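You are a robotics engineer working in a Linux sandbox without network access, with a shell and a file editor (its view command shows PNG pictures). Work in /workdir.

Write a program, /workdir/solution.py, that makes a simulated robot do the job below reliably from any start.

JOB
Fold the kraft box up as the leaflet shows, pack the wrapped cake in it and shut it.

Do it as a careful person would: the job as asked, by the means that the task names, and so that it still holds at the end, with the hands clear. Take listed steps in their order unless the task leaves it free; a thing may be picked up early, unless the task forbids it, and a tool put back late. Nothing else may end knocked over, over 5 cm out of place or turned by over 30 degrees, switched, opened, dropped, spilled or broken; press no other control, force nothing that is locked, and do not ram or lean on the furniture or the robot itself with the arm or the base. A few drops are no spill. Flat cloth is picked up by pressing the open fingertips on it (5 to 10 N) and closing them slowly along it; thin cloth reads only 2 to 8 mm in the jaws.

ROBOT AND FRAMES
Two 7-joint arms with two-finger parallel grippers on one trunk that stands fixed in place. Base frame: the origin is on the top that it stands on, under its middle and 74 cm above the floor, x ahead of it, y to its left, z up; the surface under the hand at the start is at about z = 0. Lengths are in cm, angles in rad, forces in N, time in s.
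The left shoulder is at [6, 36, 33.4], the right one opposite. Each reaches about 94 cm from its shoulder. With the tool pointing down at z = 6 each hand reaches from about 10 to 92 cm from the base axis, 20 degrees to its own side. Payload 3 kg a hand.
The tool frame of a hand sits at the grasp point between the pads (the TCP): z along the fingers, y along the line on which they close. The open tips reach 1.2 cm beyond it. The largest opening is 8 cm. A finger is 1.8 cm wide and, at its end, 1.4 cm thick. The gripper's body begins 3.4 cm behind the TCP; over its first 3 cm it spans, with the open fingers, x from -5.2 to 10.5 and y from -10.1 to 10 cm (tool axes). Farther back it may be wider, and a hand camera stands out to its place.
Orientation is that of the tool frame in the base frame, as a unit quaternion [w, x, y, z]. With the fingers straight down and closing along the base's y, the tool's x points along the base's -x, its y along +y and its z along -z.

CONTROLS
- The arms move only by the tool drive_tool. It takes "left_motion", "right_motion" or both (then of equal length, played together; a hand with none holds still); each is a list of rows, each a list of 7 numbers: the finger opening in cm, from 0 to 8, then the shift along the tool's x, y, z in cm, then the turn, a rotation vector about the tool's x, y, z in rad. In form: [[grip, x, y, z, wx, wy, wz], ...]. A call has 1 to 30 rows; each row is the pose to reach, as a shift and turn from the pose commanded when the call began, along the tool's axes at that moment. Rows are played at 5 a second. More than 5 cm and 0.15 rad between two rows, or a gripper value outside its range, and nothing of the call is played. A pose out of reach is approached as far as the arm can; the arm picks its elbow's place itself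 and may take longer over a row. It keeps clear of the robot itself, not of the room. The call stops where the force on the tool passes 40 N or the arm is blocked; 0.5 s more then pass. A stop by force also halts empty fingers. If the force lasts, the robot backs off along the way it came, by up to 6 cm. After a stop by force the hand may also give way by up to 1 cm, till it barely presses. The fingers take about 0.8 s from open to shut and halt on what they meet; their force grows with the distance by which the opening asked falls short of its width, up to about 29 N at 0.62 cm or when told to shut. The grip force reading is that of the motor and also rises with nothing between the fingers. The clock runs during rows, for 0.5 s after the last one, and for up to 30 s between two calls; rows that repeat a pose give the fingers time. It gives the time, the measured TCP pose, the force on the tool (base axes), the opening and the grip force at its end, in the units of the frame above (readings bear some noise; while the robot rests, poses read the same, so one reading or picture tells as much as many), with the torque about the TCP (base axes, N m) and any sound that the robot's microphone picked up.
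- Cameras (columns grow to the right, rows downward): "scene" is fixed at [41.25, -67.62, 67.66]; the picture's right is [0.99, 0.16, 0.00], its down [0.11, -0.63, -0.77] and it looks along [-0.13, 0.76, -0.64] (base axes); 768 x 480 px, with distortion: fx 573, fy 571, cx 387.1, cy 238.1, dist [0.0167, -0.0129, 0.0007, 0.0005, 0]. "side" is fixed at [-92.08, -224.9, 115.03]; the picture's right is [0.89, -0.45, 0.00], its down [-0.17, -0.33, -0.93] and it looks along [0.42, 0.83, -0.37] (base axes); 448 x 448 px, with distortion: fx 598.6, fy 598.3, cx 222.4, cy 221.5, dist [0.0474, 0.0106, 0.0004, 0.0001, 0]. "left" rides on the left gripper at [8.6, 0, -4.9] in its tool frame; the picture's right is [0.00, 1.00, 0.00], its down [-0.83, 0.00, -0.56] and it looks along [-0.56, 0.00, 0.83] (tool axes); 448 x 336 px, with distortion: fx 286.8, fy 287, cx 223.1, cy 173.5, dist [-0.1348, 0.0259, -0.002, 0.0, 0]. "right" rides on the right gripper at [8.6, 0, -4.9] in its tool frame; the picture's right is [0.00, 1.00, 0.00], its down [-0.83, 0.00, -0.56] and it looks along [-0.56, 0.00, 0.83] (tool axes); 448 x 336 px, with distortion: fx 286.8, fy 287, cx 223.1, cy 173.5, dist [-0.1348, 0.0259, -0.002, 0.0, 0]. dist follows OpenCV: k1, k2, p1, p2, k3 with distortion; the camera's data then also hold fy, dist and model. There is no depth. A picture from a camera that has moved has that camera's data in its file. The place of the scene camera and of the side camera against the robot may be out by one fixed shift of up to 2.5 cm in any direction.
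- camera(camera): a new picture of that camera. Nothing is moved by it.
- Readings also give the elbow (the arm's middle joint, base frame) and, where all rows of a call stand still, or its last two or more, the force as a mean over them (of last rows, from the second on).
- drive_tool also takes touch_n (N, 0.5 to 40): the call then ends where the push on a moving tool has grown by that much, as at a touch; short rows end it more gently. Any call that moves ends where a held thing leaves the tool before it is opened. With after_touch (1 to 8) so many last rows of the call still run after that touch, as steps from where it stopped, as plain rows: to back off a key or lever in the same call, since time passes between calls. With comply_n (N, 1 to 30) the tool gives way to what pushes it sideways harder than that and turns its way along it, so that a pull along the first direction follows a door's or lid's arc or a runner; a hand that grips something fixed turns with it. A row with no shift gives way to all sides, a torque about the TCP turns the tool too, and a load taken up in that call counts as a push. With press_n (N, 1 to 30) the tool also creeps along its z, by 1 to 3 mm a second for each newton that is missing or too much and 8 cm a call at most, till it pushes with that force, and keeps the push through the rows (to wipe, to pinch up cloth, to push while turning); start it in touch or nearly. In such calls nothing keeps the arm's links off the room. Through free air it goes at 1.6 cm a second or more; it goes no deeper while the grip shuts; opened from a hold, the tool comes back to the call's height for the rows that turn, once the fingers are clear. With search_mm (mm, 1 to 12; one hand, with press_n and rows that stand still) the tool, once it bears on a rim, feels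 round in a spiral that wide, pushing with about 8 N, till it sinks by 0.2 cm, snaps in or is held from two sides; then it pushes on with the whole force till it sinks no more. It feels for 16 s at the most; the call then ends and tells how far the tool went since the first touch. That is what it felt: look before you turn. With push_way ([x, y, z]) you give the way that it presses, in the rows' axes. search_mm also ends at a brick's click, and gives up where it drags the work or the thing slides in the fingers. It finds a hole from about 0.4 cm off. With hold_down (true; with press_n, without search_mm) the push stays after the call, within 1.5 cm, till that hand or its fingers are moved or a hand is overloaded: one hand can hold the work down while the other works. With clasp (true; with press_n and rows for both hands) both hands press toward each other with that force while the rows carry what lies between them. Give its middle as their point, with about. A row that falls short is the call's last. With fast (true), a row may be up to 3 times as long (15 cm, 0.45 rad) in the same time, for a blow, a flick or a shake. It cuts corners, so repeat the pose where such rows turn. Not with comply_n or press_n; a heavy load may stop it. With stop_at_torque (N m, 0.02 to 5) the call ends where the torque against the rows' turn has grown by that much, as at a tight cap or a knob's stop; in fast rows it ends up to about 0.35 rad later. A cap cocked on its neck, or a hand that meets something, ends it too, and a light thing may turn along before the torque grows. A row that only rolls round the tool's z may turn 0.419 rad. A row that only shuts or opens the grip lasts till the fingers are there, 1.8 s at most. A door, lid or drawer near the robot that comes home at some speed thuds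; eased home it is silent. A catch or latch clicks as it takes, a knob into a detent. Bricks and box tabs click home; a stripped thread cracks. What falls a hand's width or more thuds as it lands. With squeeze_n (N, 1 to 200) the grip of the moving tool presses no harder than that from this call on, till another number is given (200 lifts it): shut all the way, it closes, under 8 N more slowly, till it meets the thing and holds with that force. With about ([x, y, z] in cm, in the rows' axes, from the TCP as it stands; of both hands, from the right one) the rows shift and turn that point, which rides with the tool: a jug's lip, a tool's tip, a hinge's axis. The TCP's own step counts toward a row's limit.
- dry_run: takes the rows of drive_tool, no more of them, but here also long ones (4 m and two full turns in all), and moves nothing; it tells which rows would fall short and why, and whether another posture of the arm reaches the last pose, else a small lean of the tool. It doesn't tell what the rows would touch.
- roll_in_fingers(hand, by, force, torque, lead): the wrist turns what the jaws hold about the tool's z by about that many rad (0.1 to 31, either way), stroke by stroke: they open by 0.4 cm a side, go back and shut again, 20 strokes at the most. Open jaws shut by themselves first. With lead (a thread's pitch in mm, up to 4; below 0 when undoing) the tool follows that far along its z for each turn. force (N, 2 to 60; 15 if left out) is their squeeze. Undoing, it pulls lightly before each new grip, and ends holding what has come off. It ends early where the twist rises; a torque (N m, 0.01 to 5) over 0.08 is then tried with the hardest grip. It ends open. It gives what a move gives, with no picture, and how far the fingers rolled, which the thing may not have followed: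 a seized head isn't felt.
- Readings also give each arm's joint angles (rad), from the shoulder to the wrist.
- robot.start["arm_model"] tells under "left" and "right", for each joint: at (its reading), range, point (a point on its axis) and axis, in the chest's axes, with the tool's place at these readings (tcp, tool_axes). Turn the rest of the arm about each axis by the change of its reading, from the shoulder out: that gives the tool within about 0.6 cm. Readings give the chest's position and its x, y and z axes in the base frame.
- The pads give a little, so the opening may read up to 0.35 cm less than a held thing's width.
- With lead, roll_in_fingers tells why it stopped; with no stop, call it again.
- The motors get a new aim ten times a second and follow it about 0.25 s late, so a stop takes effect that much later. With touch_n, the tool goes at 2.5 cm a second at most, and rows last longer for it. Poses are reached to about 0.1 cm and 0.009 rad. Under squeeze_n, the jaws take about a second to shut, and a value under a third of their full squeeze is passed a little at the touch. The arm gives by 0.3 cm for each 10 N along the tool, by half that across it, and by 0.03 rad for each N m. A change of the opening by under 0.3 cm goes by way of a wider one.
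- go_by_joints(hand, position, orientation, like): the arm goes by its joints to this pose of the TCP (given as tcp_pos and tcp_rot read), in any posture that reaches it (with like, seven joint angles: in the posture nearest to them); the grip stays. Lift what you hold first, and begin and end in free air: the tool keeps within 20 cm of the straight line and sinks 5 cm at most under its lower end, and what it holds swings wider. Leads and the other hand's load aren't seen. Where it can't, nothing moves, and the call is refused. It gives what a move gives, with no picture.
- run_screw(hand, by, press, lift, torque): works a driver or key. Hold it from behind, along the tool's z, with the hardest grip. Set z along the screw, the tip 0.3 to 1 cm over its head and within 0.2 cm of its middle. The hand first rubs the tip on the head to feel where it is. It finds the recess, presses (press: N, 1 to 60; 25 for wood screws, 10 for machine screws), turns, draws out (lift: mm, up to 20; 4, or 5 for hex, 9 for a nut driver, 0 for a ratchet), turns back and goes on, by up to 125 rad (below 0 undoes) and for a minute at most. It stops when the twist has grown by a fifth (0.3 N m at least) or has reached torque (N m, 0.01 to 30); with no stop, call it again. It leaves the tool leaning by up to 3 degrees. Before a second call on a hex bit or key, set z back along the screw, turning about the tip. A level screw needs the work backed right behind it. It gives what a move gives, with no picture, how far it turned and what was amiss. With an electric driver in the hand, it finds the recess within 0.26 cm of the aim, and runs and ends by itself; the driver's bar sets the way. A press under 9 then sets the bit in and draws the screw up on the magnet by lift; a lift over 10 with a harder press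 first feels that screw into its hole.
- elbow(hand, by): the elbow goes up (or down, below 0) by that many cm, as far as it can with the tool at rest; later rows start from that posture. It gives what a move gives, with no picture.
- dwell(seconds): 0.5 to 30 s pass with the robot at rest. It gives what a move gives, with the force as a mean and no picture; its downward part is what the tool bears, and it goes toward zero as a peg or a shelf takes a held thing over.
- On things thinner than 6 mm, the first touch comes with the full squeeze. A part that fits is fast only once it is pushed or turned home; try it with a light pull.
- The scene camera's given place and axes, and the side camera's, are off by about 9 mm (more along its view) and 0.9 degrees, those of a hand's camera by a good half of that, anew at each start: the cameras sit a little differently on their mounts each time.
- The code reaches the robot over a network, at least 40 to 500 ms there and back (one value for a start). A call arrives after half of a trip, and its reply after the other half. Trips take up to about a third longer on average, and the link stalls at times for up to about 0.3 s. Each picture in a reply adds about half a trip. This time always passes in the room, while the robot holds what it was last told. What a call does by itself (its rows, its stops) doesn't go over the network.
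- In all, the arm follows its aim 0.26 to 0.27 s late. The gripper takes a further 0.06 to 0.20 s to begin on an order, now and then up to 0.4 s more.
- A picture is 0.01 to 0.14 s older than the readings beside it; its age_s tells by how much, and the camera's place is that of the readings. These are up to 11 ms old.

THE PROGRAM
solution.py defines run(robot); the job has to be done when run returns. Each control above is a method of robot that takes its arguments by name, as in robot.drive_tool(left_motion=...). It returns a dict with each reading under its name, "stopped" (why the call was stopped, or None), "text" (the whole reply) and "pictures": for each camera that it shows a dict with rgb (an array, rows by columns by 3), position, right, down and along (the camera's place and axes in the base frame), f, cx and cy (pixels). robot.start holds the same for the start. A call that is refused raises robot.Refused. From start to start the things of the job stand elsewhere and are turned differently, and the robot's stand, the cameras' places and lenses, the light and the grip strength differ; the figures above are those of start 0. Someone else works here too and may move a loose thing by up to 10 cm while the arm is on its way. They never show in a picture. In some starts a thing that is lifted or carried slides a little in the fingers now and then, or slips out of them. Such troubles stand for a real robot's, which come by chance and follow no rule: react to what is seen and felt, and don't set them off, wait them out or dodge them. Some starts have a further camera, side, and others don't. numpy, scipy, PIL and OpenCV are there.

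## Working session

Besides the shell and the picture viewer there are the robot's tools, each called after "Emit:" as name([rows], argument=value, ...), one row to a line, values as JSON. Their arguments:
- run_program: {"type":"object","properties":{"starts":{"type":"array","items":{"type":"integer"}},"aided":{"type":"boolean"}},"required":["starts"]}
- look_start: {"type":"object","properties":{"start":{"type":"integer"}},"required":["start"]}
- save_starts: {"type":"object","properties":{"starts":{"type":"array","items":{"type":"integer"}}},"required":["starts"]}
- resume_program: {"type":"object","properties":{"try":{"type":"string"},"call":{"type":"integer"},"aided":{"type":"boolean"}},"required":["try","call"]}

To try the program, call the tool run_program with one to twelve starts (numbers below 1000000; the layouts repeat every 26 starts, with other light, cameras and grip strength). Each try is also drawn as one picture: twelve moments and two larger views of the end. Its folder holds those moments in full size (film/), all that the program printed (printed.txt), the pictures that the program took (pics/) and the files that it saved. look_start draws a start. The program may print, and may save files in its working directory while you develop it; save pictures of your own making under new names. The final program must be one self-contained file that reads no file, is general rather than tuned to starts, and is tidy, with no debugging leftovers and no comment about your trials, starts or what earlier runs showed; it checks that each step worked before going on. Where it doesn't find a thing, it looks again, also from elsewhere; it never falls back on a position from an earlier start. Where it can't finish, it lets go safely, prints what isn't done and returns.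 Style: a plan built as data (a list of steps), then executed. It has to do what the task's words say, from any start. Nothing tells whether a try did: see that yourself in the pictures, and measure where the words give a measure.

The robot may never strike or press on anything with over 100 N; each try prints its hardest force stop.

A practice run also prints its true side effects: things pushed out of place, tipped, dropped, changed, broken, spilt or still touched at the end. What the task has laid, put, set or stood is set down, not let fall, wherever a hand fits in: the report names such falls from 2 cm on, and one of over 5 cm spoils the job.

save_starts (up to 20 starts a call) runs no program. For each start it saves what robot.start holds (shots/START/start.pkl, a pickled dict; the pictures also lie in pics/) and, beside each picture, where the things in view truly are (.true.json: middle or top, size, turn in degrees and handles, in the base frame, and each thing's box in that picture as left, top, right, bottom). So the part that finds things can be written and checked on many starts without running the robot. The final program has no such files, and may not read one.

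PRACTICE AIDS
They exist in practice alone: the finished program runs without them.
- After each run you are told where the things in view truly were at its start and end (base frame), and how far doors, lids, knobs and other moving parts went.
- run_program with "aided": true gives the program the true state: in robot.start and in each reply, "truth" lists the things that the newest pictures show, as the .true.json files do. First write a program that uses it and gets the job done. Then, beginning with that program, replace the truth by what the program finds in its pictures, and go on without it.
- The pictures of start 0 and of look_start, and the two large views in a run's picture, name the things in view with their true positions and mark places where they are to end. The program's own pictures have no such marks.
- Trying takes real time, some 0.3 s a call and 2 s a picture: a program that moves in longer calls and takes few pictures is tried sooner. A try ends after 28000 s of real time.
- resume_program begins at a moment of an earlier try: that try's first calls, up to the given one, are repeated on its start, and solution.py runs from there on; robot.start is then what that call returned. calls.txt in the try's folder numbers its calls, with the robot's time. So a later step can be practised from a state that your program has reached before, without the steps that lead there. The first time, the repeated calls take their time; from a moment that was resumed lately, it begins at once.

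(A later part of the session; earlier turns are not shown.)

```bash
cd /workdir && cat src/a_geo.py src/b_arm.py
```

```text
import re
from functools import partial
from itertools import groupby, product

import cv2
import numpy as np
from scipy import ndimage, optimize, sparse
from scipy.sparse.csgraph import dijkstra
from scipy.spatial import cKDTree
from scipy.spatial.transform import Rotation

rad, norm = np.radians, np.linalg.norm
EU, EV, UP = np.eye(3)
SIDE = {'left': 1, 'right': -1}
OTHER = {'left': 'right', 'right': 'left'}


class Failed(Exception):
    """A step did not do what it should."""


# ---------------------------------------------------------------- geometry

def vec(*x):
    return np.array(x, float)


def unit(v):
    return v / np.maximum(norm(v, axis=-1, keepdims=True), 1e-9)


def dot(a, b):
    return (a * b).sum(-1, keepdims=True)


def cos(degrees):
    return np.cos(rad(degrees))


def sin(degrees):
    return np.sin(rad(degrees))


def wrap(angle):
    return (angle + np.pi) % (2 * np.pi) - np.pi


def turn(rotvec):
    return Rotation.from_rotvec(rotvec).as_matrix()


def rotvec(R):
    return Rotation.from_matrix(R).as_rotvec()


def yawed(yaw):
    c, s, o = np.cos(yaw), np.sin(yaw), np.zeros_like(yaw)
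    return np.stack([c, -s, o, s, c, o, o, o, o + 1], -1).reshape(np.shape(yaw) + (3, 3))


def tool(z, x):
    """Tool axes with the fingers along z and the camera on the side of x."""
    z = unit(np.asarray(z, float))
    x = unit(x - z * (x @ z))
    return np.c_[x, np.cross(z, x), z]


def placed(place, points):
    """Points of a thing that stands at place (x, y, yaw), in the base frame; place may be an array."""
    return points @ np.swapaxes(yawed(place[..., 2]), -1, -2) + (place * [1, 1, 0])[..., None, :]


def posed(place, p, R):
    """A tool pose given in the frame of a thing at place, in the base frame."""
    Z = yawed(place[..., 2])
    return Z @ p + place * [1, 1, 0], Z @ R


def around(corners, step):
    """Points along a closed outline, at most step apart."""
    corners = np.asarray(corners, float)
    return np.concatenate([np.linspace(a, b, int(np.ceil(norm(b - a) / step)), endpoint=False)
                           for a, b in zip(corners, np.roll(corners, -1, 0))])


def rect(u0, u1, v0, v1):
    return [(u0, v0), (u1, v0), (u1, v1), (u0, v1)]


# ---------------------------------------------------------------- the card
# Box frame: the middle of the base, u to the right, v toward the lid, z up.

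CARD = 0.2
HALF_U, HALF_V, WALL = 8.58, 6.1, 7.18
EAR_U, TOP, INNER = 8.33, 0.48, 7.0
LID_V, LID, WING_U, WING, TUCK = HALF_V + WALL, 11.97, 7.75, 6.35, 6.6
TRAY, CAKE, LEAFLET = vec(13, 19, 1.2), vec(5.6, 12.5, 5.0), vec(42, 19.3, 26.5)
CAKE_GRIP, TRAY_FLOOR = 4.15, 0.4


def cut_panels():
    """Each panel of the flat blank: its parent, a point on its crease, its way out, its outline."""
    tuck_v, top_u = LID_V + LID, HALF_U + WALL
    panels = {
        'base': (None, None, None, rect(-HALF_U, HALF_U, -HALF_V, HALF_V)),
        'front': ('base', -HALF_V * EV, -EV, rect(-EAR_U, EAR_U, -LID_V, -HALF_V)),
        'back': ('base', HALF_V * EV, EV, rect(-EAR_U, EAR_U, HALF_V, LID_V)),
        'lid': ('back', LID_V * EV, EV, rect(-WING_U, WING_U, LID_V, tuck_v)),
        'tuck': ('lid', tuck_v * EV, EV, rect(-7.3, 7.3, tuck_v, tuck_v + TUCK))}
    ear = [(EAR_U, 6.3), (14, 6.3), (14, 11.5), (11.7, 12.9), (EAR_U, 13.1)]
    wing = [(WING_U, 13.5), (11.5, 15.2), (14.1, 18.5), (14.1, 22.6), (WING_U, 25)]
    for s in (1, -1):
        for name, parent, crease, outline in (
                ('front ear', 'front', EAR_U, [(u, -v) for u, v in ear]),
                ('back ear', 'back', EAR_U, ear),
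                ('wing', 'lid', WING_U, wing),
                ('outer', 'base', HALF_U, rect(HALF_U, top_u, -HALF_V, HALF_V)),
                ('top', ('outer', s), top_u, rect(top_u, top_u + TOP, -HALF_V, HALF_V)),
                ('inner', ('top', s), top_u + TOP, rect(top_u + TOP, top_u + TOP + INNER, -5.7, 5.7))):
            panels[name, s] = (parent, s * crease * EU, s * EU, [(s * u, v) for u, v in outline])
    return panels


PANELS = cut_panels()


def hinged(angles):
    """Turn and shift of every panel from its flat place, for crease angles in degrees."""
    frames = {}
    for name, (parent, crease, way, _) in PANELS.items():
        R, t = np.eye(3), CARD / 2 * UP
        if parent:
            R, t = frames[parent]
            bend = turn(np.cross(way, UP) * rad(angles.get(name, 0)))
            R, t = R @ bend, t + R @ (crease - bend @ crease)
        frames[name] = R, t
    return frames


def folded(angles):
    """Corners of every panel in the box frame."""
    return {name: np.pad(PANELS[name][3], ((0, 0), (0, 1))) @ R.T + t for name, (R, t) in hinged(angles).items()}


def card_points(*states):
    """Points along the card's edges, in all of the given states of its creases."""
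    points = np.concatenate([around(c, 2.5) for angles in states for c in folded(angles).values()])
    return points[np.unique(np.round(points / 2.0), axis=0, return_index=True)[1]]


# ---------------------------------------------------------------- the arms

HAND = np.array(
    [(0, 0, 0, 1.6), (0, 0, -2.6, 2.4)]
    + [(0, y, z, 3.0) for y in (-7.4, -3.7, 0, 3.7, 7.4) for z in (-6.2, -9)]
    + [(-3.6, 0, -6.6, 2.4), (5, 0, -8, 1.9), (7.4, 0, -7.3, 1.9), (9.7, 0, -6.6, 2.1)]
    + [(0, 0, z, 4.6) for z in (-14, -18, -22, -25)])
RADII = np.r_[HAND[:, 3], 4.8, 5.2, 5, 5, 5, 6.5, 6.5, 6.5, 7, 6.5, 6.5]
SWAY = np.r_[0.5 + 0 * HAND[:, 3], 0.5, 0.5, 0.5, 0.8, 1, 1.5, 1.5, 2, 2, 1.5, 1]
LOWEST, HIGHEST = vec(-2.8, -1.65, -2.8, 0.75, -2.75, -0.5, -3.54), vec(2.8, 1.65, 2.8, 3.03, 2.75, 3, 1.97)
LEVER = vec(10, 10, 10, 30, 10, 15, 15)
LINKS = np.array([(0, 0, 0), (0, 0, 0), (0, 0, 31.6), (8.25, 0, 0), (-8.25, 0, 38.4), (0, 0, 0), (-8.8, 0, 10.7)])


def shoulder(hand):
    return vec(6, 36 * SIDE[hand], 33.4)


def cover(hand, p, R, elbow, wrist, fore, y6):
    """Centres of the spheres that cover an arm; fore runs along the forearm and y6 along the wrist's hinge."""
    S, mid = shoulder(hand), wrist - 22 * fore
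    links = [(p - 20.7 * R[..., 2] + wrist) / 2, wrist, wrist - 8 * y6, wrist - 7.5 * y6 - 6 * fore, wrist - 7 * y6 - 12 * fore,
             mid, (2 * mid + elbow) / 3, (mid + 2 * elbow) / 3, elbow, (2 * elbow + S) / 3, (elbow + 2 * S) / 3]
    return np.concatenate([p[..., None, :] + HAND[:, :3] @ np.swapaxes(R, -1, -2), np.stack(links, -2)], -2)


def forward(hand, q):
    """Tool poses and covering spheres for rows of joint angles."""
    p, R, joints = shoulder(hand), np.eye(3), []
    for i, link in enumerate(LINKS):
        p = p + R @ link
        R = R @ turn(q[:, i:i + 1] * (EV if i % 2 else -SIDE[hand] * UP))
        joints.append((p, R))
    p = p + 10 * R[..., 2]
    return p, R, cover(hand, p, R, joints[3][0], joints[4][0], joints[4][1][..., 2], joints[4][1][..., 1])


def spun(v, axis, angle):
    along = dot(v, axis) * axis
    return along + np.cos(angle) * (v - along) + np.sin(angle) * np.cross(axis, v)


def spare_reach(q):
    """How far joint angles are from the ends of their ranges, roughly in cm at the tool."""
    return np.minimum((q - LOWEST) * LEVER, (HIGHEST - q) * LEVER).min(-1)


def posture(hand, p, R, twist=0):
    """The elbow-up posture for tool poses, with the wrist swung by twist about the tool: joint angles, spare reach, spheres."""
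    s, S, x, z = SIDE[hand], shoulder(hand), R[..., 0], R[..., 2]
    a, b = np.hypot(31.6, 8.25), np.hypot(38.4, 8.25)
    lead_a, lead_b = np.arctan2(8.25, 31.6), np.arctan2(8.25, 38.4)
    flange = p - 20.7 * z
    offset = ahead = unit(np.cross(z, np.cross(UP, flange - S)))
    aside = np.cross(ahead, z)
    for last in (False, False, False, True):
        offset = spun(offset, z, twist) if last else offset
        wrist = flange - 8.8 * offset
        d = wrist - S
        out, D = unit(d * [1, 1, 0]), np.clip(norm(d, axis=-1, keepdims=True), 8, 71.5)
        q2 = np.arctan2(dot(d, out), d[..., 2:]) - np.arccos((a * a + D * D - b * b) / (2 * a * D)) - lead_a
        q4 = np.pi + lead_a + lead_b - np.arccos((a * a + b * b - D * D) / (2 * a * b))
        fore = out * np.sin(q2 + q4) + UP * np.cos(q2 + q4)
        if not last:
            u, v = dot(fore, ahead), dot(fore, aside)
            offset = unit(v * aside + ahead * (u + (0.3 - np.minimum(u, 0)) * np.maximum(1 - (v / 0.4) ** 2, 0)))
    line, y6 = unit(d), np.cross(offset, z)
    level = dot(fore, line) * dot(line, y6)
    u, v = dot(fore, y6) - level, dot(np.cross(line, fore), y6)
    share = -level / np.maximum(np.hypot(u, v), 1e-9)
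    swing = np.arctan2(v, u) - np.copysign(np.arccos(np.clip(share, -1, 1)), v)
    fore, y4, upper, bent = (spun(w, line, swing) for w in (
        fore, np.cross(UP, out), *(out * np.sin(k) + UP * np.cos(k) for k in (q2, q2 + lead_a))))
    y2 = unit(np.cross(UP, upper + 1e-6 * out))
    y2 = y2 * np.copysign(1, dot(y2, y4))
    q = np.concatenate([
        s * np.arctan2(y2[..., :1], y2[..., 1:2]), np.arctan2(dot(upper, np.cross(y2, UP)), upper[..., 2:]),
        -s * np.arctan2(dot(y4, np.cross(upper, y2)), dot(y4, y2)), q4,
        -s * np.arctan2(dot(y6, np.cross(fore, y4)), dot(y6, y4)), np.arctan2(dot(fore, offset), dot(fore, z)),
        wrap(-s * np.arctan2(dot(x, y6), -dot(x, offset)) + 0.785) - 0.785], -1)
    spare = np.minimum.reduce([spare_reach(q), 10 * (1 - abs(swing[..., 0])), 20 * (0.97 - abs(share[..., 0]))])
    return q, spare, cover(hand, p, R, S + a * bent, wrist, fore, y6)


def arm_gap(P, Q, radii=RADII):
    """Least gap between two arms' spheres."""
    d = (P * P).sum(-1)[..., :, None] + (Q * Q).sum(-1)[..., None, :] - 2 * P @ np.swapaxes(Q, -1, -2)
    return (np.sqrt(np.maximum(d, 0)) - radii[:, None] - radii).min((-1, -2))


def body_gap(P, own=0):
    """Distance of points to the robot's mast and its arms' columns, but for the column on side own."""
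    x, y, z = P[..., 0], P[..., 1], P[..., 2]
    d = np.minimum(np.maximum(np.hypot(np.maximum(x, np.minimum(0, x + 8)), y) - 5.5, z - 11),
                   np.hypot((x + 0.4 * np.maximum(z - 8, 0)) * 0.93, y) - 3.3)
    for s in (1, -1):
        d = np.minimum(d, np.maximum(np.hypot(np.maximum(x - 6, np.minimum(0, x + 1)), y - 36 * s) - 9.3, z - 14))
        if s != own:
            r = np.hypot(x - 6, y - 36 * s)
            d = np.minimum(d, np.minimum(np.maximum(r - 7.5, z - 33), np.hypot(r, z - 33.4) - 14.8))
    return d


def block_gap(P, place, size, sloped=False):
    """Distance of points to a block on the table; a sloped one leans back along its y."""
    X = (P - place * [1, 1, 0]) @ yawed(place[2])
    u, v, w = abs(X[..., 0]) - size[0] / 2, abs(X[..., 1]) - size[1] / 2, X[..., 2] - size[2]
    d = np.sqrt(np.maximum(u, 0) ** 2 + np.maximum(v, 0) ** 2 + np.maximum(w, 0) ** 2)
    d = d + np.minimum(np.maximum(np.maximum(u, v), w), 0)
    return np.maximum(d, 0.46 * X[..., 2] - 0.89 * (X[..., 1] + size[1] / 2)) if sloped else d
```

```bash
cd /workdir && cat src/c_ops.py
```

```text
# ---------------------------------------------------------------- the folds, as data
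# A fold is a list of moves in the box frame. A move is (kind, paths, options); paths gives each of the
# roles 'work' and 'hold' its waypoints (position, axes, opening).

TIP, FINGER_X, FINGER_Y = 1.23, 0.9, 1.45
BOTH = 1, -1
PINCHES = {'front': [(0, 0, 1), (0, 0, -1), (1, 30, 1), (-1, 30, 1)],
           'tuck': [(0, 0, 1), (0, 0, -1), (1, 25, 1), (-1, 25, 1), (1, 25, -1), (-1, 25, -1)]}
PRESSES = [(u, v, yaw) for u, v in ((0, 0), (0, 19), (0, -9.5)) for yaw in (0, 90, 180, 270)]


def move(kind, options=None, **paths):
    return kind, {role: p if isinstance(p, list) else [p] for role, p in paths.items()}, options or {}


def pause(seconds):
    return move('wait', dict(seconds=seconds))


def fold(moves, states, after, grasp=None, ground=()):
    """states: the crease angles that the card passes through; ground: points that need the table under them."""
    return dict(moves=moves, states=states, after=after, grasp=grasp,
                ground=np.array([(u, v, 0) for u, v in [*rect(-6, 6, -4, 4), *ground]], float))


def rest(angle):
    """The angle that a crease springs back to."""
    return round(0.62 * (angle - 10))


def shifted(way, by, opening=None):
    return way[0] + by, way[1], way[2] if opening is None else opening


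def backed(way, by, opening=None):
    return shifted(way, -by * way[1][:, 2], opening)


def on_panel(angles, name, point, z, x, opening=0):
    """A waypoint that is fixed to a panel; point, z and x are given as the blank lies flat."""
    R, t = hinged(angles)[name]
    return R @ point + t, R @ tool(z, x), opening


def chain(back, pitch, heading):
    """Crease angles from the slopes of the back wall, the lid and the tuck flap."""
    return {'back': back, 'lid': pitch - back, 'tuck': heading - pitch}


def while_held(state, flap):
    if flap == 'front':
        return {'front': 90}
    if state.get('back', 0) < 30:
        return chain(0, 0, 68)
    return chain(85 if any(state.get(('outer', s), 0) > 80 for s in BOTH) else 90, 3, 68)


def pinch_way(angles, flap, end, lean, flip):
    """The jaws on a raised flap: at its middle, or toward one end and leaning away over it."""
    _, crease, way, _ = PANELS[flap]
    depth, off = (5.8 if end else 5.1, 5.5) if flap == 'front' else (5.1 if end else 4.7, 4.3)
    along = (end or 1) * EU
    return on_panel(angles, flap, crease + depth * way + end * off * EU, -sin(lean) * along - cos(lean) * way, flip * along)


def press_way(u, v, yaw):
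    """An edge of the shut fingers on the flat card."""
    R = tool(-UP, vec(cos(yaw), sin(yaw), 0)) @ turn(rad(15) * EU)
    return vec(u, v, CARD) - R @ vec(0, FINGER_Y, TIP), R, 0


def grasp_way(state, grasp):
    return press_way(*grasp) if grasp in PRESSES else pinch_way(while_held(state, grasp[0]), *grasp)


def hand_gap(way, points):
    """Gap between the body of a hand and raised points of the card."""
    centres, points = way[0] + HAND[2:, :3] @ way[1].T, points[points[:, 2] > 1]
    return (cKDTree(points).query(centres)[0] - HAND[2:, 3]).min()


def rolled(way, side, angle, pivot):
    """A waypoint that rides on the box as its one side is lifted about a line pivot cm toward the other."""
    R, at = turn(-side * rad(angle) * EV), -side * pivot * EU
    return at + R @ (way[0] - at), R @ way[1], way[2]


def nose_on(angles, name, along, flip):
    """Gives the waypoints that put the side of the shut fingers behind a flap, r cm from its crease."""
    parent, crease, way, _ = PANELS[name]
    Rp, tp = hinged(angles)[parent]

    def nose(angle, r, lean=22, lift=0.0):
        R = tool(-sin(lean) * way - cos(lean) * UP, flip * way)
        corner = (r * cos(angle) + 0.1 * sin(angle)) * way + (r * sin(angle) - 0.1 * cos(angle) + lift) * UP
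        return Rp @ (crease + along + corner - R @ vec(-flip * FINGER_X, 0, TIP)) + tp, Rp @ R, 0

    return nose


def jaws_at(way, flip, point, across, lean, opening):
    """Jaws that close along way and lean out along it; point lies on the line of their tips, across cm beyond its middle."""
    z, y = -sin(lean) * way - cos(lean) * UP, cos(lean) * way - sin(lean) * UP
    return point - TIP * z - across * y, tool(z, flip * np.cross(way, UP)), opening


def astride(way, flip, near, far):
    """Jaws that have one fingertip on each of two points."""
    lean = np.degrees(np.arctan2(near[2] - far[2], (far - near) @ way))
    return jaws_at(way, flip, (near + far) / 2, 0, lean, norm(far - near))


def leave(nose, angle):
    return move('go', work=[nose(a, 4.5) for a in np.linspace(angle - 20, angle / 2 - 15, 4)] + [nose(angle / 2 - 5, 11, 10)])


def lift_flap(state, name, along, flip, hold_turn, hold_flip, hold_lean):
    """Hold the blank down; catch the edge of a flap with the side of the fingers and push the flap upright."""
    _, crease, way, _ = PANELS[name]
    edge, goal = (WALL, 105) if name == 'front' else (TUCK, 112)
    if state.get(name, 0) > 35:
        return None
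    nose, away = nose_on({}, name, along * EU, flip), yawed(rad(hold_turn)) @ -way
    R = tool(-sin(hold_lean) * away - cos(hold_lean) * UP, hold_flip * away)
    stay = crease + along * EU - 11.2 * way + CARD * UP - R @ vec(hold_flip * FINGER_X, 0, TIP), R, 3
    catch = [move('enter', work=nose(0, edge + 1.5, lift=10))] if state.get(name, 0) > 10 else [
        move('enter', work=nose(0, edge + 0.6, 0, 7)),
        move('settle', work=[nose(0, edge + 0.5, 0, 0.6), nose(0, edge + 0.4, 0, 0.06)]),
        move('go', dict(step=0.3), work=nose(0, edge - 0.5, 0, 0.06)),
        move('go', work=[nose(a, edge - 0.5, 0, 0.06) for a in np.linspace(7, 42, 6)]),
        move('go', work=nose(0, edge + 1.5, 10, 5))]
    over = [nose(a, np.interp(a, [9, 50, 100], [edge - 0.6, edge - 2, 3.8])) for a in np.linspace(9, goal, goal // 7)]
    moves = [move('enter', hold=shifted(stay, 7 * UP)), move('press', hold=stay), *catch,
             move('go', work=[nose(9, edge + 1.2), *over]), pause(4), leave(nose, goal), move('go', hold=shifted(stay, 8 * UP))]
    states = [{**state, name: a} for a in (0, 45, 90, goal)]
    if hand_gap(stay, card_points(*states[1:])) > 0.8:
        return fold(moves, states[:3], {name: rest(goal)}, ground=[(crease + k * way)[:2] for k in (3, -12)])


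def raise_walls(state, pinch, along, flip):
    """Fold the front wall flat and hold the base by it; push the lid up to it by the tuck flap, so the back wall folds."""
    grasp, nose = ('tuck', *pinch), nose_on({}, 'front', along * EU, flip)

    def tuck(back, pitch, heading):
        return pinch_way(chain(back, pitch, heading), *grasp)

    def taut(angle):
        return shifted(tuck(angle, angle, 56 + 0.6 * angle), vec(0, 0.7, 0.5 * sin(angle)))

    over = [(b, max(b - 136, -12), 62) for b in (60, 75, 90, 105, 120, 130, 138)]
    moves = [
        move('enter', work=nose(30, WALL + 0.8, 3, 7)),
        move('go', work=[nose(30, WALL + 0.8, 3), *(nose(a, 5, max(3, (a - 84) / 3)) for a in np.linspace(60, 150, 10))]),
        move('bear', dict(force=13), work=[]),
        move('go', dict(step=2.5), hold=[taut(a) for a in (3, 3, 3, 10, 20, 30, 40, 50, 60, 70)]),
        pause(4),
        move('go', dict(step=4.9), hold=[*map(taut, (60, 50, 40, 30, 20, 12)), tuck(27, 1, 58)]),
        move('go', dict(step=1), hold=tuck(45, -12, 60)),
        move('go', dict(step=1.5), hold=[tuck(*k) for k in over]),
        pause(5),
        move('go', hold=[tuck(b, 3, 68) for b in (120, 105, 90)]),
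        move('lift', work=[]),
        move('go', work=[nose(a, 4.5, (a - 80) / 3) for a in (145, 120, 95, 80)] + [nose(85, 11, 0)])]
    after = {'front': 95, **chain(66, -11, 49), **{('front ear', s): -35 for s in BOTH}}
    states = [state, {**state, 'front': 90, **chain(70, 70, 98)}, {**state, **after}]
    return fold(moves, states, after, grasp, ground=[(0, 6)])


def turn_ear(state, pinch, wall, s, flip):
    """Take an ear between the fingers from above and turn it well past square."""
    name, w = (wall + ' ear', s), 1 if wall == 'back' else -1
    now = state.get(name, 0)

    def fork(angle, opening=0, lift=0):
        point = vec(s * (EAR_U + 4.2), w * (HALF_V + 5.4 + lift), 0)
        return on_panel({wall: 89, name: angle}, name, point, -w * EV, flip * s * EU, opening)

    moves = [
        move('enter', work=fork(now, 5, 8)),
        move('go', work=fork(now, 5)),
        move('pinch', dict(force=10), work=fork(now)),
        move('go', work=[fork(a) for a in np.linspace(now, 140, 10)[1:]]),
        pause(5),
        move('go', work=[fork(a) for a in (125, 110, 95, 82)] + [fork(82, 2.5)] * 3 + [fork(82, 2.5, 6)])]
    if now < 65:
        return fold(moves, [{**state, **while_held(state, 'tuck')}], {name: 81}, ('tuck', *pinch))


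def roll_side(state, pinch, s, flip):
    """Tip the box to get under a side's three panels, curl them over the ears and squeeze the inner wall home."""
    def at(u, z):
        return vec(s * u, 0, z)

    def inner(outer, heading, r):
        mid = (outer + heading) / 2
        return at(HALF_U + WALL * cos(outer) + TOP * cos(mid) + r * cos(heading) + 0.1 * sin(heading),
                  0.1 + WALL * sin(outer) + TOP * sin(mid) + r * sin(heading) - 0.1 * cos(heading))

    def vee(outer, heading, r, height):
        return astride(s * EU, flip, inner(outer, heading, r), at(HALF_U + height * cos(outer) + 0.1, 0.1 + height * sin(outer)))

    jaws = partial(jaws_at, s * EU, flip)
    grasp = ('tuck', *pinch)
    stay = pinch_way(chain(90, 22, 75), *grasp)
    lifts = [(8, jaws(at(21, 3.5), 4, 30, 8)), (4, jaws(at(20.6, 5), 4, 30, 8)), (0, jaws(inner(24, 42, 5.2), 4, 28, 8))]
    curl = [jaws(inner(o, h, 5), g / 2, 25, g) for o, h, g in ((36, 62, 8), (48, 84, 7), (60, 108, 6), (72, 132, 5), (82, 155, 4))]
    again = [jaws(inner(o, h, 5), -3.5 - FINGER_Y, 40, 7) for o, h in ((45, 85), (58, 110), (68, 132))]
    squeeze = [vee(*k) for k in ((76, 152, 4.5, 5.7), (85, 180, 4.3, 5), (89, 210, 4.3, 4), (90, 240, 4.3, 3.3), (90, 258, 4.3, 3.1))]
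    home = jaws(at(HALF_U - TOP / 2, 3.2), 0, 0, 0.5)
    moves = [
        move('go', hold=[stay, rolled(stay, s, 10, 11)]),
        move('enter', work=jaws(at(26.5, 9), 4, 30, 8)),
        move('settle', work=jaws(at(24.5, 4.5), 4, 30, 8)),
        move('go', dict(step=1.5), work=[jaws(at(23, 1.6), 4, 30, 8), jaws(at(21.1, 1.6), 4, 30, 8)]),
        move('go', dict(step=1.5), work=[w for _, w in lifts], hold=[rolled(stay, s, a, 11) for a, _ in lifts]),
        *[move('go', dict(step=1.5), work=w) for w in curl],
        pause(2),
        move('go', work=[curl[-2], curl[-3], jaws(at(17, 11), 3.5, 25, 7), jaws(at(19, 16), 3.5, 30, 7),
                         jaws(at(20, 15), -5, 35, 7), jaws(at(19, 10), -5, 40, 7)]),
        *[move('go', dict(step=1.5), work=w) for w in again],
        *[move('go', dict(step=1), work=w) for w in squeeze],
        move('click', work=home),
        move('go', work=[shifted(home, 0, 3), shifted(home, 0, 3), shifted(home, 9 * UP, 3)]),
        move('go', hold=grasp_way(state, grasp))]
    held = {**state, **while_held(state, 'tuck')}
    shut = {'back': 85, 'lid': -85, 'front': 85, **{(name, s): 90 for name in ('outer', 'top', 'inner', 'front ear', 'back ear')}}
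    if state.get(('outer', s), 0) < 80:
        return fold(moves, [held, {**held, ('outer', s): 10}, {**held, ('outer', s): 40, ('top', s): 15}], shut, grasp)


def fold_wing(state, pinch, s, flip):
    """Hold the lid out level by the tuck flap, and push a wing so far over that it springs back to square."""
    held, name = {**state, **while_held(state, 'tuck')}, ('wing', s)
    nose = nose_on(held, name, 17.3 * EV, flip)
    over = [nose(a, 4.2, np.interp(a, [30, 90, 160], [45, 25, 19])) for a in np.linspace(-20, 160, 16)]
    under = [nose(a, r, 45) for a, r in ((-25, WING + 2.5), (-35, WING + 0.7), (-38, 5.3))]
    moves = [move('enter', work=nose(0, WING + 2.5, 45, 4)), move('go', dict(step=2), work=under + over),
             pause(4), leave(nose, 160)]
    if state.get(name, 0) < 85:
        return fold(moves, [held, {**held, name: 90}], {name: 93}, ('tuck', *pinch))


def cake_grip(along, flip, lean=0, askew=0):
    """The jaws across the cake, in the cake's frame."""
    return vec(0, along, CAKE_GRIP), yawed(rad(askew)) @ tool(-UP, flip * EV) @ turn(rad(lean) * EV), 8


def lower_cake(state, flip):
    """Set the cake down in the middle of the box."""
    grip = vec(0, 0.1, CARD + CAKE_GRIP), tool(-UP, flip * EU), 0
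    moves = [move('enter', work=shifted(grip, 11 * UP)), move('go', work=shifted(grip, 1.2 * UP)),
             move('touch', dict(force=4), work=shifted(grip, -0.6 * UP)), move('open', work=shifted(grip, 0, 6.6)),
             move('go', work=shifted(grip, 11 * UP, 6.6))]
    return fold(moves, [state], {'cake': 1})


def shut_lid(state, flip):
    """Swing the lid up by its tuck flap; then ride it down between the jaws, which bend the flap in behind the front wall."""
    def out(angle):
        return vec(0, cos(angle), sin(angle))

    def on_lid(pitch, from_end):
        return vec(0, HALF_V, 0.1) + WALL * out(85) + (LID - from_end) * out(pitch) + 0.1 * out(pitch - 90)

    def on_tuck(pitch, bend, r, off=0.0):
        return on_lid(pitch, 0) - 0.1 * out(pitch - 90) + r * out(pitch + bend) + (0.1 + off) * out(pitch + bend - 90)

    def shove(pitch, bend, r, lean):
        off = FINGER_Y / 2 * abs(sin(pitch + bend + lean))
        return jaws_at(EV, flip, on_tuck(pitch, bend, r, off), -4 - FINGER_Y / 2, lean, 8)

    def ride(pitch, bend, from_end, r):
        return astride(EV, flip, on_tuck(pitch, bend, r), on_lid(pitch, from_end))

    def push(pitch, from_end, lean):
        return jaws_at(EV, flip, on_lid(pitch, from_end), 4, lean, 8)

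    def slowly(*ways):
        return [move('go', dict(step=0.7), work=w) for w in ways]

    swing = [shove(p, 57 + p / 10, np.interp(p, [0, 70, 106], [3.8, 4.3, 5.6]), max(25, 40 - p / 3)) for p in range(2, 107, 13)]
    behind = shifted(swing[0], 2.5 * EV)
    moves = [
        move('enter', work=backed(behind, 7)),
        move('go', work=behind),
        *slowly(*swing),
        *slowly(*(ride(*k) for k in ((114, 70, 3.4, 5.2), (120, 82, 4.2, 5.3), (125, 96, 4.6, 5.3), (129, 109, 4.8, 5.3)))),
        pause(3),
        *slowly(*(ride(pitch, 109, 4.8, 5.3) for pitch in (135, 141, 146))),
        *slowly(ride(153, 107, 5.5, 4.1)),
        *slowly(*(push(*k) for k in ((158, 6, -6), (165, 5.5, 0), (172, 4, 0)))),
        move('touch', dict(force=6), work=push(184, 3, 0)),
        pause(8),
        move('go', work=shifted(push(180, 3, 0), 9 * UP))]
    after = {'lid': 95, 'tuck': 85}
    return fold(moves, [state, {**state, 'lid': 5}, {**state, **after}], after)


def above_table(job):
    ways = [way for _, paths, _ in job['moves'] for path in paths.values() for way in path]
    return min((p[2] + HAND[2:, :3] @ R[2] - HAND[2:, 3]).min() for p, R, _ in ways) > 0


def variants(build, state, *choices):
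    return [dict(job, choice=c) for c in product(*choices) if (job := build(state, *c)) and above_table(job)]
```

```bash
cd /workdir && cat src/d_plan.py src/e_rig.py
```

```text
# ---------------------------------------------------------------- where and how to work

AMPLE = 2.2


def park_way(hand):
    return vec(32, 48 * SIDE[hand], 36), tool(-UP, -EU), 8


def grasps_in(state):
    """The ways to hold the box: by an upright flap, else by pressing on it."""
    return [(flap, *way) for flap, ways in PINCHES.items() if state.get(flap, 0) > 35 for way in ways] or PRESSES


def key_frames(moves, first):
    """The pairs of hand poses that a fold passes through, the most different first; a parked hand is left out."""
    now, frames = dict(first), []
    for _, paths, _ in moves:
        for ways in zip(*paths.values()):
            now.update(zip(paths, ways))
            frames.append(dict(now))
    marks = np.array([[np.r_[f[r][0], 12 * f[r][1].ravel()] if r in f else np.full(12, 99.0) for r in ('work', 'hold')]
                      for f in frames])
    chosen, far = [], norm(marks - marks[0], axis=-1).max(-1) % 200 + 1e3
    while far.max() > 2.5:
        chosen.append(far.argmax())
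        far = np.minimum(far, norm(marks - marks[chosen[-1]], axis=-1).max(-1))
    return [frames[i] for i in chosen]


class Room:
    """What stands about on the table, and how much room that leaves to the card and the arms (cm)."""

    def __init__(self, tray=None, cake=None, leaflet=None, edges=None):
        self.tray, self.cake, self.leaflet, self.edges = tray, cake, leaflet, edges
        self.parked = {h: posture(h, *park_way(h)[:2])[2] for h in SIDE}

    def without_cake(self):
        return Room(self.tray, None, self.leaflet, self.edges)

    def things_gap(self, P):
        """Distance of points to the things and the wall; an unseen table may bear things as high as the leaflet."""
        if self.edges is None:
            return np.minimum(P[..., 2] - LEAFLET[2], 66 - P[..., 0])
        d = max(self.edges[1] - 4, 66) - P[..., 0]
        for place, size in ((self.tray, TRAY), (self.cake, CAKE), (self.leaflet, LEAFLET)):
            if place is not None:
                d = np.minimum(d, block_gap(P, place, size, sloped=size is LEAFLET))
        return d

    def on_table(self, places, points):
        x = placed(places, points)[..., 0]
        return np.minimum(x.min(-1) - self.edges[0], self.edges[1] - x.max(-1))

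    def card_room(self, places, points):
        room = np.empty(len(places))
        for i in range(0, len(places), 2000):
            P = placed(places[i:i + 2000], points)
            room[i:i + 2000] = np.minimum(self.things_gap(P).min(-1), body_gap(P[:, points[:, 2] > 0.5]).min(-1, initial=99) + 0.5)
        return 0.6 + 0.8 * room

    def arm_room(self, hand, p, R):
        q, spare, S = posture(hand, p, R)
        gap = (np.minimum(body_gap(S, SIDE[hand]), self.things_gap(S)) - RADII)[..., :-2].min(-1)
        return np.minimum(spare, gap), S, q

    def frame_room(self, places, ways):
        """Room for hands whose waypoints are given in the box frame; a hand without one is parked."""
        room, spheres = np.full(len(places), np.inf), dict(self.parked)
        for hand, (p, R, _) in ways.items():
            mine, spheres[hand], _ = self.arm_room(hand, *posed(places, p, R))
            room = np.minimum(room, mine)
        live = room > -1
        left, right = (S[live] if S.ndim == 3 else S for S in spheres.values())
        room[live] = np.minimum(room[live], arm_gap(left, right, RADII + SWAY))
        return room

    def fold_room(self, places, room, job, worker, least, state):
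        """Room for a fold at each place; room is what the card alone has there."""
        hands = {'work': worker, 'hold': OTHER[worker]}
        room = np.minimum(room, self.on_table(places, job['ground']))
        for frame in key_frames(job['moves'], {'hold': grasp_way(state, job['grasp'])} if job['grasp'] else {}):
            live = np.flatnonzero(room > least)
            if len(live):
                ways = {hands[role]: way for role, way in frame.items()}
                room[live] = np.minimum(room[live], self.frame_room(places[live], ways))
        return room


def shortfall(room):
    return np.maximum(AMPLE - room, 0) ** 2


class Routes:
    """The cheapest ways to slide the card from its place to any other, with changes of grasp."""

    def __init__(self, room, place, state, held):
        self.room, self.place, self.state, self.flat = room, place, state, grasps_in(state) == PRESSES
        self.points = card_points(state)
        self.grasps = list(product(SIDE, grasps_in(state)))
        self.least = min(0.3, self.card_room(place[None])[0] - 0.7)
        steps = np.arange(-4, 41, 2.0) + place[0] % 2, np.arange(-31, 31, 2.0) + (place[1] + 1) % 2
        grid = np.stack(np.meshgrid(*steps, place[2] + rad(np.arange(0, 10 if self.flat else 360, 10)), indexing='ij'), -1)
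        self.places = grid.reshape(-1, 3)
        self.start = np.argmin(norm(self.places - place, axis=1))
        self.places[self.start] = place
        n, card = len(self.places), self.card_room(self.places)
        live = np.flatnonzero(card > self.least)
        index = np.arange(n).reshape(grid.shape[:3])
        a = np.r_[index[1:].ravel(), index[:, 1:].ravel(), index.ravel()]
        b = np.r_[index[:-1].ravel(), index[:, :-1].ravel(), np.roll(index, 1, 2).ravel()]
        rows, columns, costs = [], [], []
        for k, grasp in enumerate(self.grasps, 1):
            arm = np.full(n, -np.inf)
            arm[live] = self.grasp_room(self.places[live], grasp)
            good, cost = arm > 0.3, 0.2 + 0.1 * shortfall(np.maximum(np.minimum(arm, card), -5))
            link, takes = good[a] & good[b] & (grasp[1][0] == 'front' or 'cake' not in state), np.flatnonzero(good)
            rows += [k * n + a[link], takes]
            columns += [k * n + b[link], k * n + takes]
            costs += [(cost[a] + cost[b])[link] / 2, 3 + 5 * cost[takes]]
        graph = sparse.csr_matrix((np.concatenate(costs), (np.concatenate(rows), np.concatenate(columns))),
                                  shape=(n * (len(self.grasps) + 1),) * 2)
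        first = self.start + (n * (1 + self.grasps.index(held)) if held in self.grasps else 0)
        cost, self.before = dijkstra(graph, False, first, return_predecessors=True)
        self.cost = cost.reshape(-1, n)

    def card_room(self, places):
        ground = np.pad(rect(-3, 3, -3, 9 if self.flat else 3), ((0, 0), (0, 1)))
        return np.minimum(self.room.card_room(places, self.points), self.room.on_table(places, ground))

    def grasp_room(self, places, grasp):
        way = grasp_way(self.state, grasp[1])
        room = self.room.frame_room(places, {grasp[0]: way})
        return np.minimum(room, self.room.on_table(places, way[0][None]) - 4) if self.flat else room

    def layer(self, grasp):
        return 1 + self.grasps.index(grasp) if grasp else 0

    def legs(self, goal, grasp):
        """The way to a place as a list of (grasp, places), with needless corners cut."""
        n, nodes = len(self.places), [self.layer(grasp) * len(self.places) + goal]
        while self.before[nodes[-1]] >= 0:
            nodes.append(self.before[nodes[-1]])
        return [(self.grasps[k - 1], self.straightened(self.grasps[k - 1], self.places[[i % n for i in run]]))
                for k, run in groupby(nodes[::-1], lambda i: i // n) if k]

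    def straightened(self, grasp, places):
        def room(P):
            return np.minimum(self.card_room(P), self.grasp_room(P, grasp))

        places[:, 2] = np.unwrap(places[:, 2])
        had, path, i = np.minimum(room(places), AMPLE), [places[:1]], 0
        while i < len(places) - 1:
            for j in range(len(places) - 1, i, -1):
                line = np.linspace(places[i], places[j], 2 + int(norm((places[j] - places[i]) * [1, 1, 16]) / 1.5))[1:]
                if j == i + 1 or room(line).min() > had[i:j + 1].min() - 0.2:
                    break
            path.append(line)
            i = j
        return np.concatenate(path)


def choose(routes, jobs, reluctance=1, workers=SIDE):
    """The variant of a fold, the working hand and the place that leave most room for least sliding about."""
    best, room, cards = (np.inf,), routes.room, {}
    for job, worker in product(jobs, workers):
        grasp = (OTHER[worker], job['grasp']) if job['grasp'] else None
        travel = reluctance * routes.cost[routes.layer(grasp)]
        live = np.flatnonzero(travel < best[0])
        key = repr(job['states'])
        if key not in cards:
            cards[key] = room.card_room(routes.places, card_points(*job['states']))
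        spare = room.fold_room(routes.places[live], cards[key][live], job, worker, -0.5, routes.state)
        cost = np.where(spare > -0.5, travel[live] + 6 * shortfall(spare), np.inf)
        if len(live) and cost.min() < best[0]:
            i = cost.argmin()
            best = cost[i], job, worker, grasp, live[i], spare[i]
    if len(best) == 1:
        raise Failed('there is no place with room for it')
    _, job, worker, grasp, goal, spare = best
    return job, worker, routes.legs(goal, grasp), routes.places[goal], spare


def cake_room(room, card, hand, places, grip):
    """Room for a hand that has a grip on the cake, at each of the cake's places."""
    way = cake_grip(*grip)
    spare = np.minimum(*(room.frame_room(places, {hand: w}) for w in (way, backed(way, 5))))
    body = way[0] + HAND[2:, :3] @ way[1].T
    near = (card.query(placed(places, body))[0] - HAND[2:, 3]).min(-1)
    return np.minimum(spare, np.minimum(near, (body[:, 2] - HAND[2:, 3]).min() + 0.5))


def best_grip(room, card, place, hands, slanted):
    """The grip that picks the cake up with most room; a slanted one will do only to shift it."""
    grips = product((0, 2, -2, 3.5, -3.5), BOTH, range(-36, 37, 9), (0, 20, -20)) if slanted else product([0], BOTH, [0], [0])
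    options = []
    for hand, grip in product(hands, list(grips)):
        spare = cake_room(room, card, hand, place[None], grip)[0]
        options.append((6 * shortfall(spare) + grip[0] ** 2 / 3 + abs(grip[2]) / 20 + abs(grip[3]) / 8, spare, hand, grip))
    return min(options)[1:]


def resting_place(room, card, place, first, grip, second):
    """A free place where one hand can set the cake down from a slanted grip and a hand can take it upright."""
    steps = np.arange(-24, 25, 2.0), np.arange(-30, 31, 2.0), rad(np.arange(-90, 91, 15))
    shifts = np.stack(np.meshgrid(*steps), -1).reshape(-1, 3)
    rim = np.pad(around(rect(-4.2, 4.2, -6.3, 6.3), 3), ((0, 0), (0, 1)), constant_values=1)
    places = place + shifts
    P = placed(places, rim)
    free = np.minimum.reduce([room.things_gap(P), body_gap(P), card.query(P)[0] - 1.5]).min(-1)
    free = np.minimum(free, room.on_table(places, rim))
    places, shifts, free = places[free > 1], shifts[free > 1], free[free > 1]
    upright = np.maximum(*(cake_room(room, card, second, places, (0, flip)) for flip in BOTH))
    spare = np.minimum.reduce([free, upright - 1, cake_room(room, card, first, places, grip)])
    if spare.max(initial=-1) < 0:
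        raise Failed('there is no free place to take a new grip on the cake')
    return places[np.argmin(6 * shortfall(spare) + 0.1 * norm(shifts * [1, 1, 8], axis=1))]


# ---------------------------------------------------------------- driving the robot

class Rig:
    """The robot's controls, with absolute waypoints in the base frame."""

    def __init__(self, robot):
        self.robot, self.last, self.clicks = robot, robot.start, 0
        self.aim = {hand: self.measured(hand) for hand in SIDE}

    def call(self, control, **arguments):
        reply = getattr(self.robot, control)(**arguments)
        if 'left_tcp_pos' in reply:
            self.last = reply
        self.clicks += str(reply.get('heard', '')).count('click')
        DEBUG.reply(reply)
        return reply

    def reading(self, hand, name):
        return np.array(self.last[f'{hand}_{name}'], float)

    def measured(self, hand):
        R = Rotation.from_quat(np.roll(self.reading(hand, 'tcp_rot'), -1)).as_matrix()
        return self.reading(hand, 'tcp_pos'), R, float(np.clip(self.reading(hand, 'gripper_width'), 0, 8))

    def spheres(self, hand):
        return forward(hand, self.reading(hand, 'joint angles')[None])[2][0]

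    def resync(self, hand):
        """Count further moves from where the hand really is."""
        self.aim[hand] = *self.measured(hand)[:2], self.aim[hand][2]

    def play(self, paths, step=4.0, **options):
        """Move hands through waypoints; tells whether they came to the end."""
        rows, at = {hand: [] for hand in paths}, {hand: self.aim[hand] for hand in paths}
        for ways in zip(*paths.values()):
            to = dict(zip(paths, ways))
            turns = {h: rotvec(at[h][1].T @ to[h][1]) for h in paths}
            n = max(1, *(int(np.ceil(max(norm(to[h][0] - at[h][0]) / step, norm(turns[h]) / 0.14) - 1e-6)) for h in paths))
            for h in paths:
                (p, R, g), (q, _, G) = at[h], to[h]
                rows[h] += [(p + (q - p) * k, R @ turn(turns[h] * k), g + (G - g) * k) for k in np.arange(1, n + 1) / n]
            at = to
        done = 0
        while done < len(rows[h]):
            motions, part = {}, {hand: rows[hand][done:done + 30] for hand in paths}
            for hand in paths:
                p0, R0, _ = self.aim[hand]
                motions[hand + '_motion'] = [np.r_[np.clip(g, 0, 8), R0.T @ (p - p0), rotvec(R0.T @ R)].tolist()
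                                             for p, R, g in part[hand]]
            reply = self.call('drive_tool', **motions, **options)
            self.aim.update({hand: part[hand][-1] for hand in paths})
            DEBUG.motion(self, motions, options)
            miss = max(norm(self.measured(hand)[0] - self.aim[hand][0]) for hand in paths)
            if not reply['stopped'] and ('out of reach' not in reply['text'] or miss < 0.3):
                done += 30
                continue
            for hand in paths:
                self.resync(hand)
            slipped = re.search(r'row (\d+).*left the tool', reply['stopped'] or '')
            if not slipped:
                return False
            rest = {hand: rows[hand][done + int(slipped[1]) - 1:] for hand in paths}
            return self.play(rest, step, **options)
        return True

    def go(self, paths, **options):
        if not self.play(paths, **options):
            raise Failed('a hand was stopped on its way')

    def settle(self, hand, way):
        """Reach a waypoint in free air as exactly as the readings allow."""
        for _ in range(3):
            self.resync(hand)
            self.go({hand: [way, way]})
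            miss = abs(self.measured(hand)[0] - way[0])
            if miss.max() < 0.05 and miss[2] < 0.025:
                break
        self.resync(hand)

    def jump(self, hand, q):
        """Go to a posture by the joints; if that is refused, lead the tool along the same way."""
        now = self.reading(hand, 'joint angles')
        p, R, _ = forward(hand, np.linspace(now, q, 3 + int(norm(q - now) / 0.2))[1:])
        try:
            reply = self.call('go_by_joints', hand=hand, position=p[-1].tolist(), like=q.tolist(),
                              orientation=np.roll(Rotation.from_matrix(R[-1]).as_quat(), 1).tolist())
        except self.robot.Refused as e:
            DEBUG.log('   jump refused', str(e)[:150])
            return self.go({hand: [(*pose, self.aim[hand][2]) for pose in zip(p, R)]})
        self.resync(hand)
        if reply['stopped']:
            raise Failed('an arm was stopped on its way')
```

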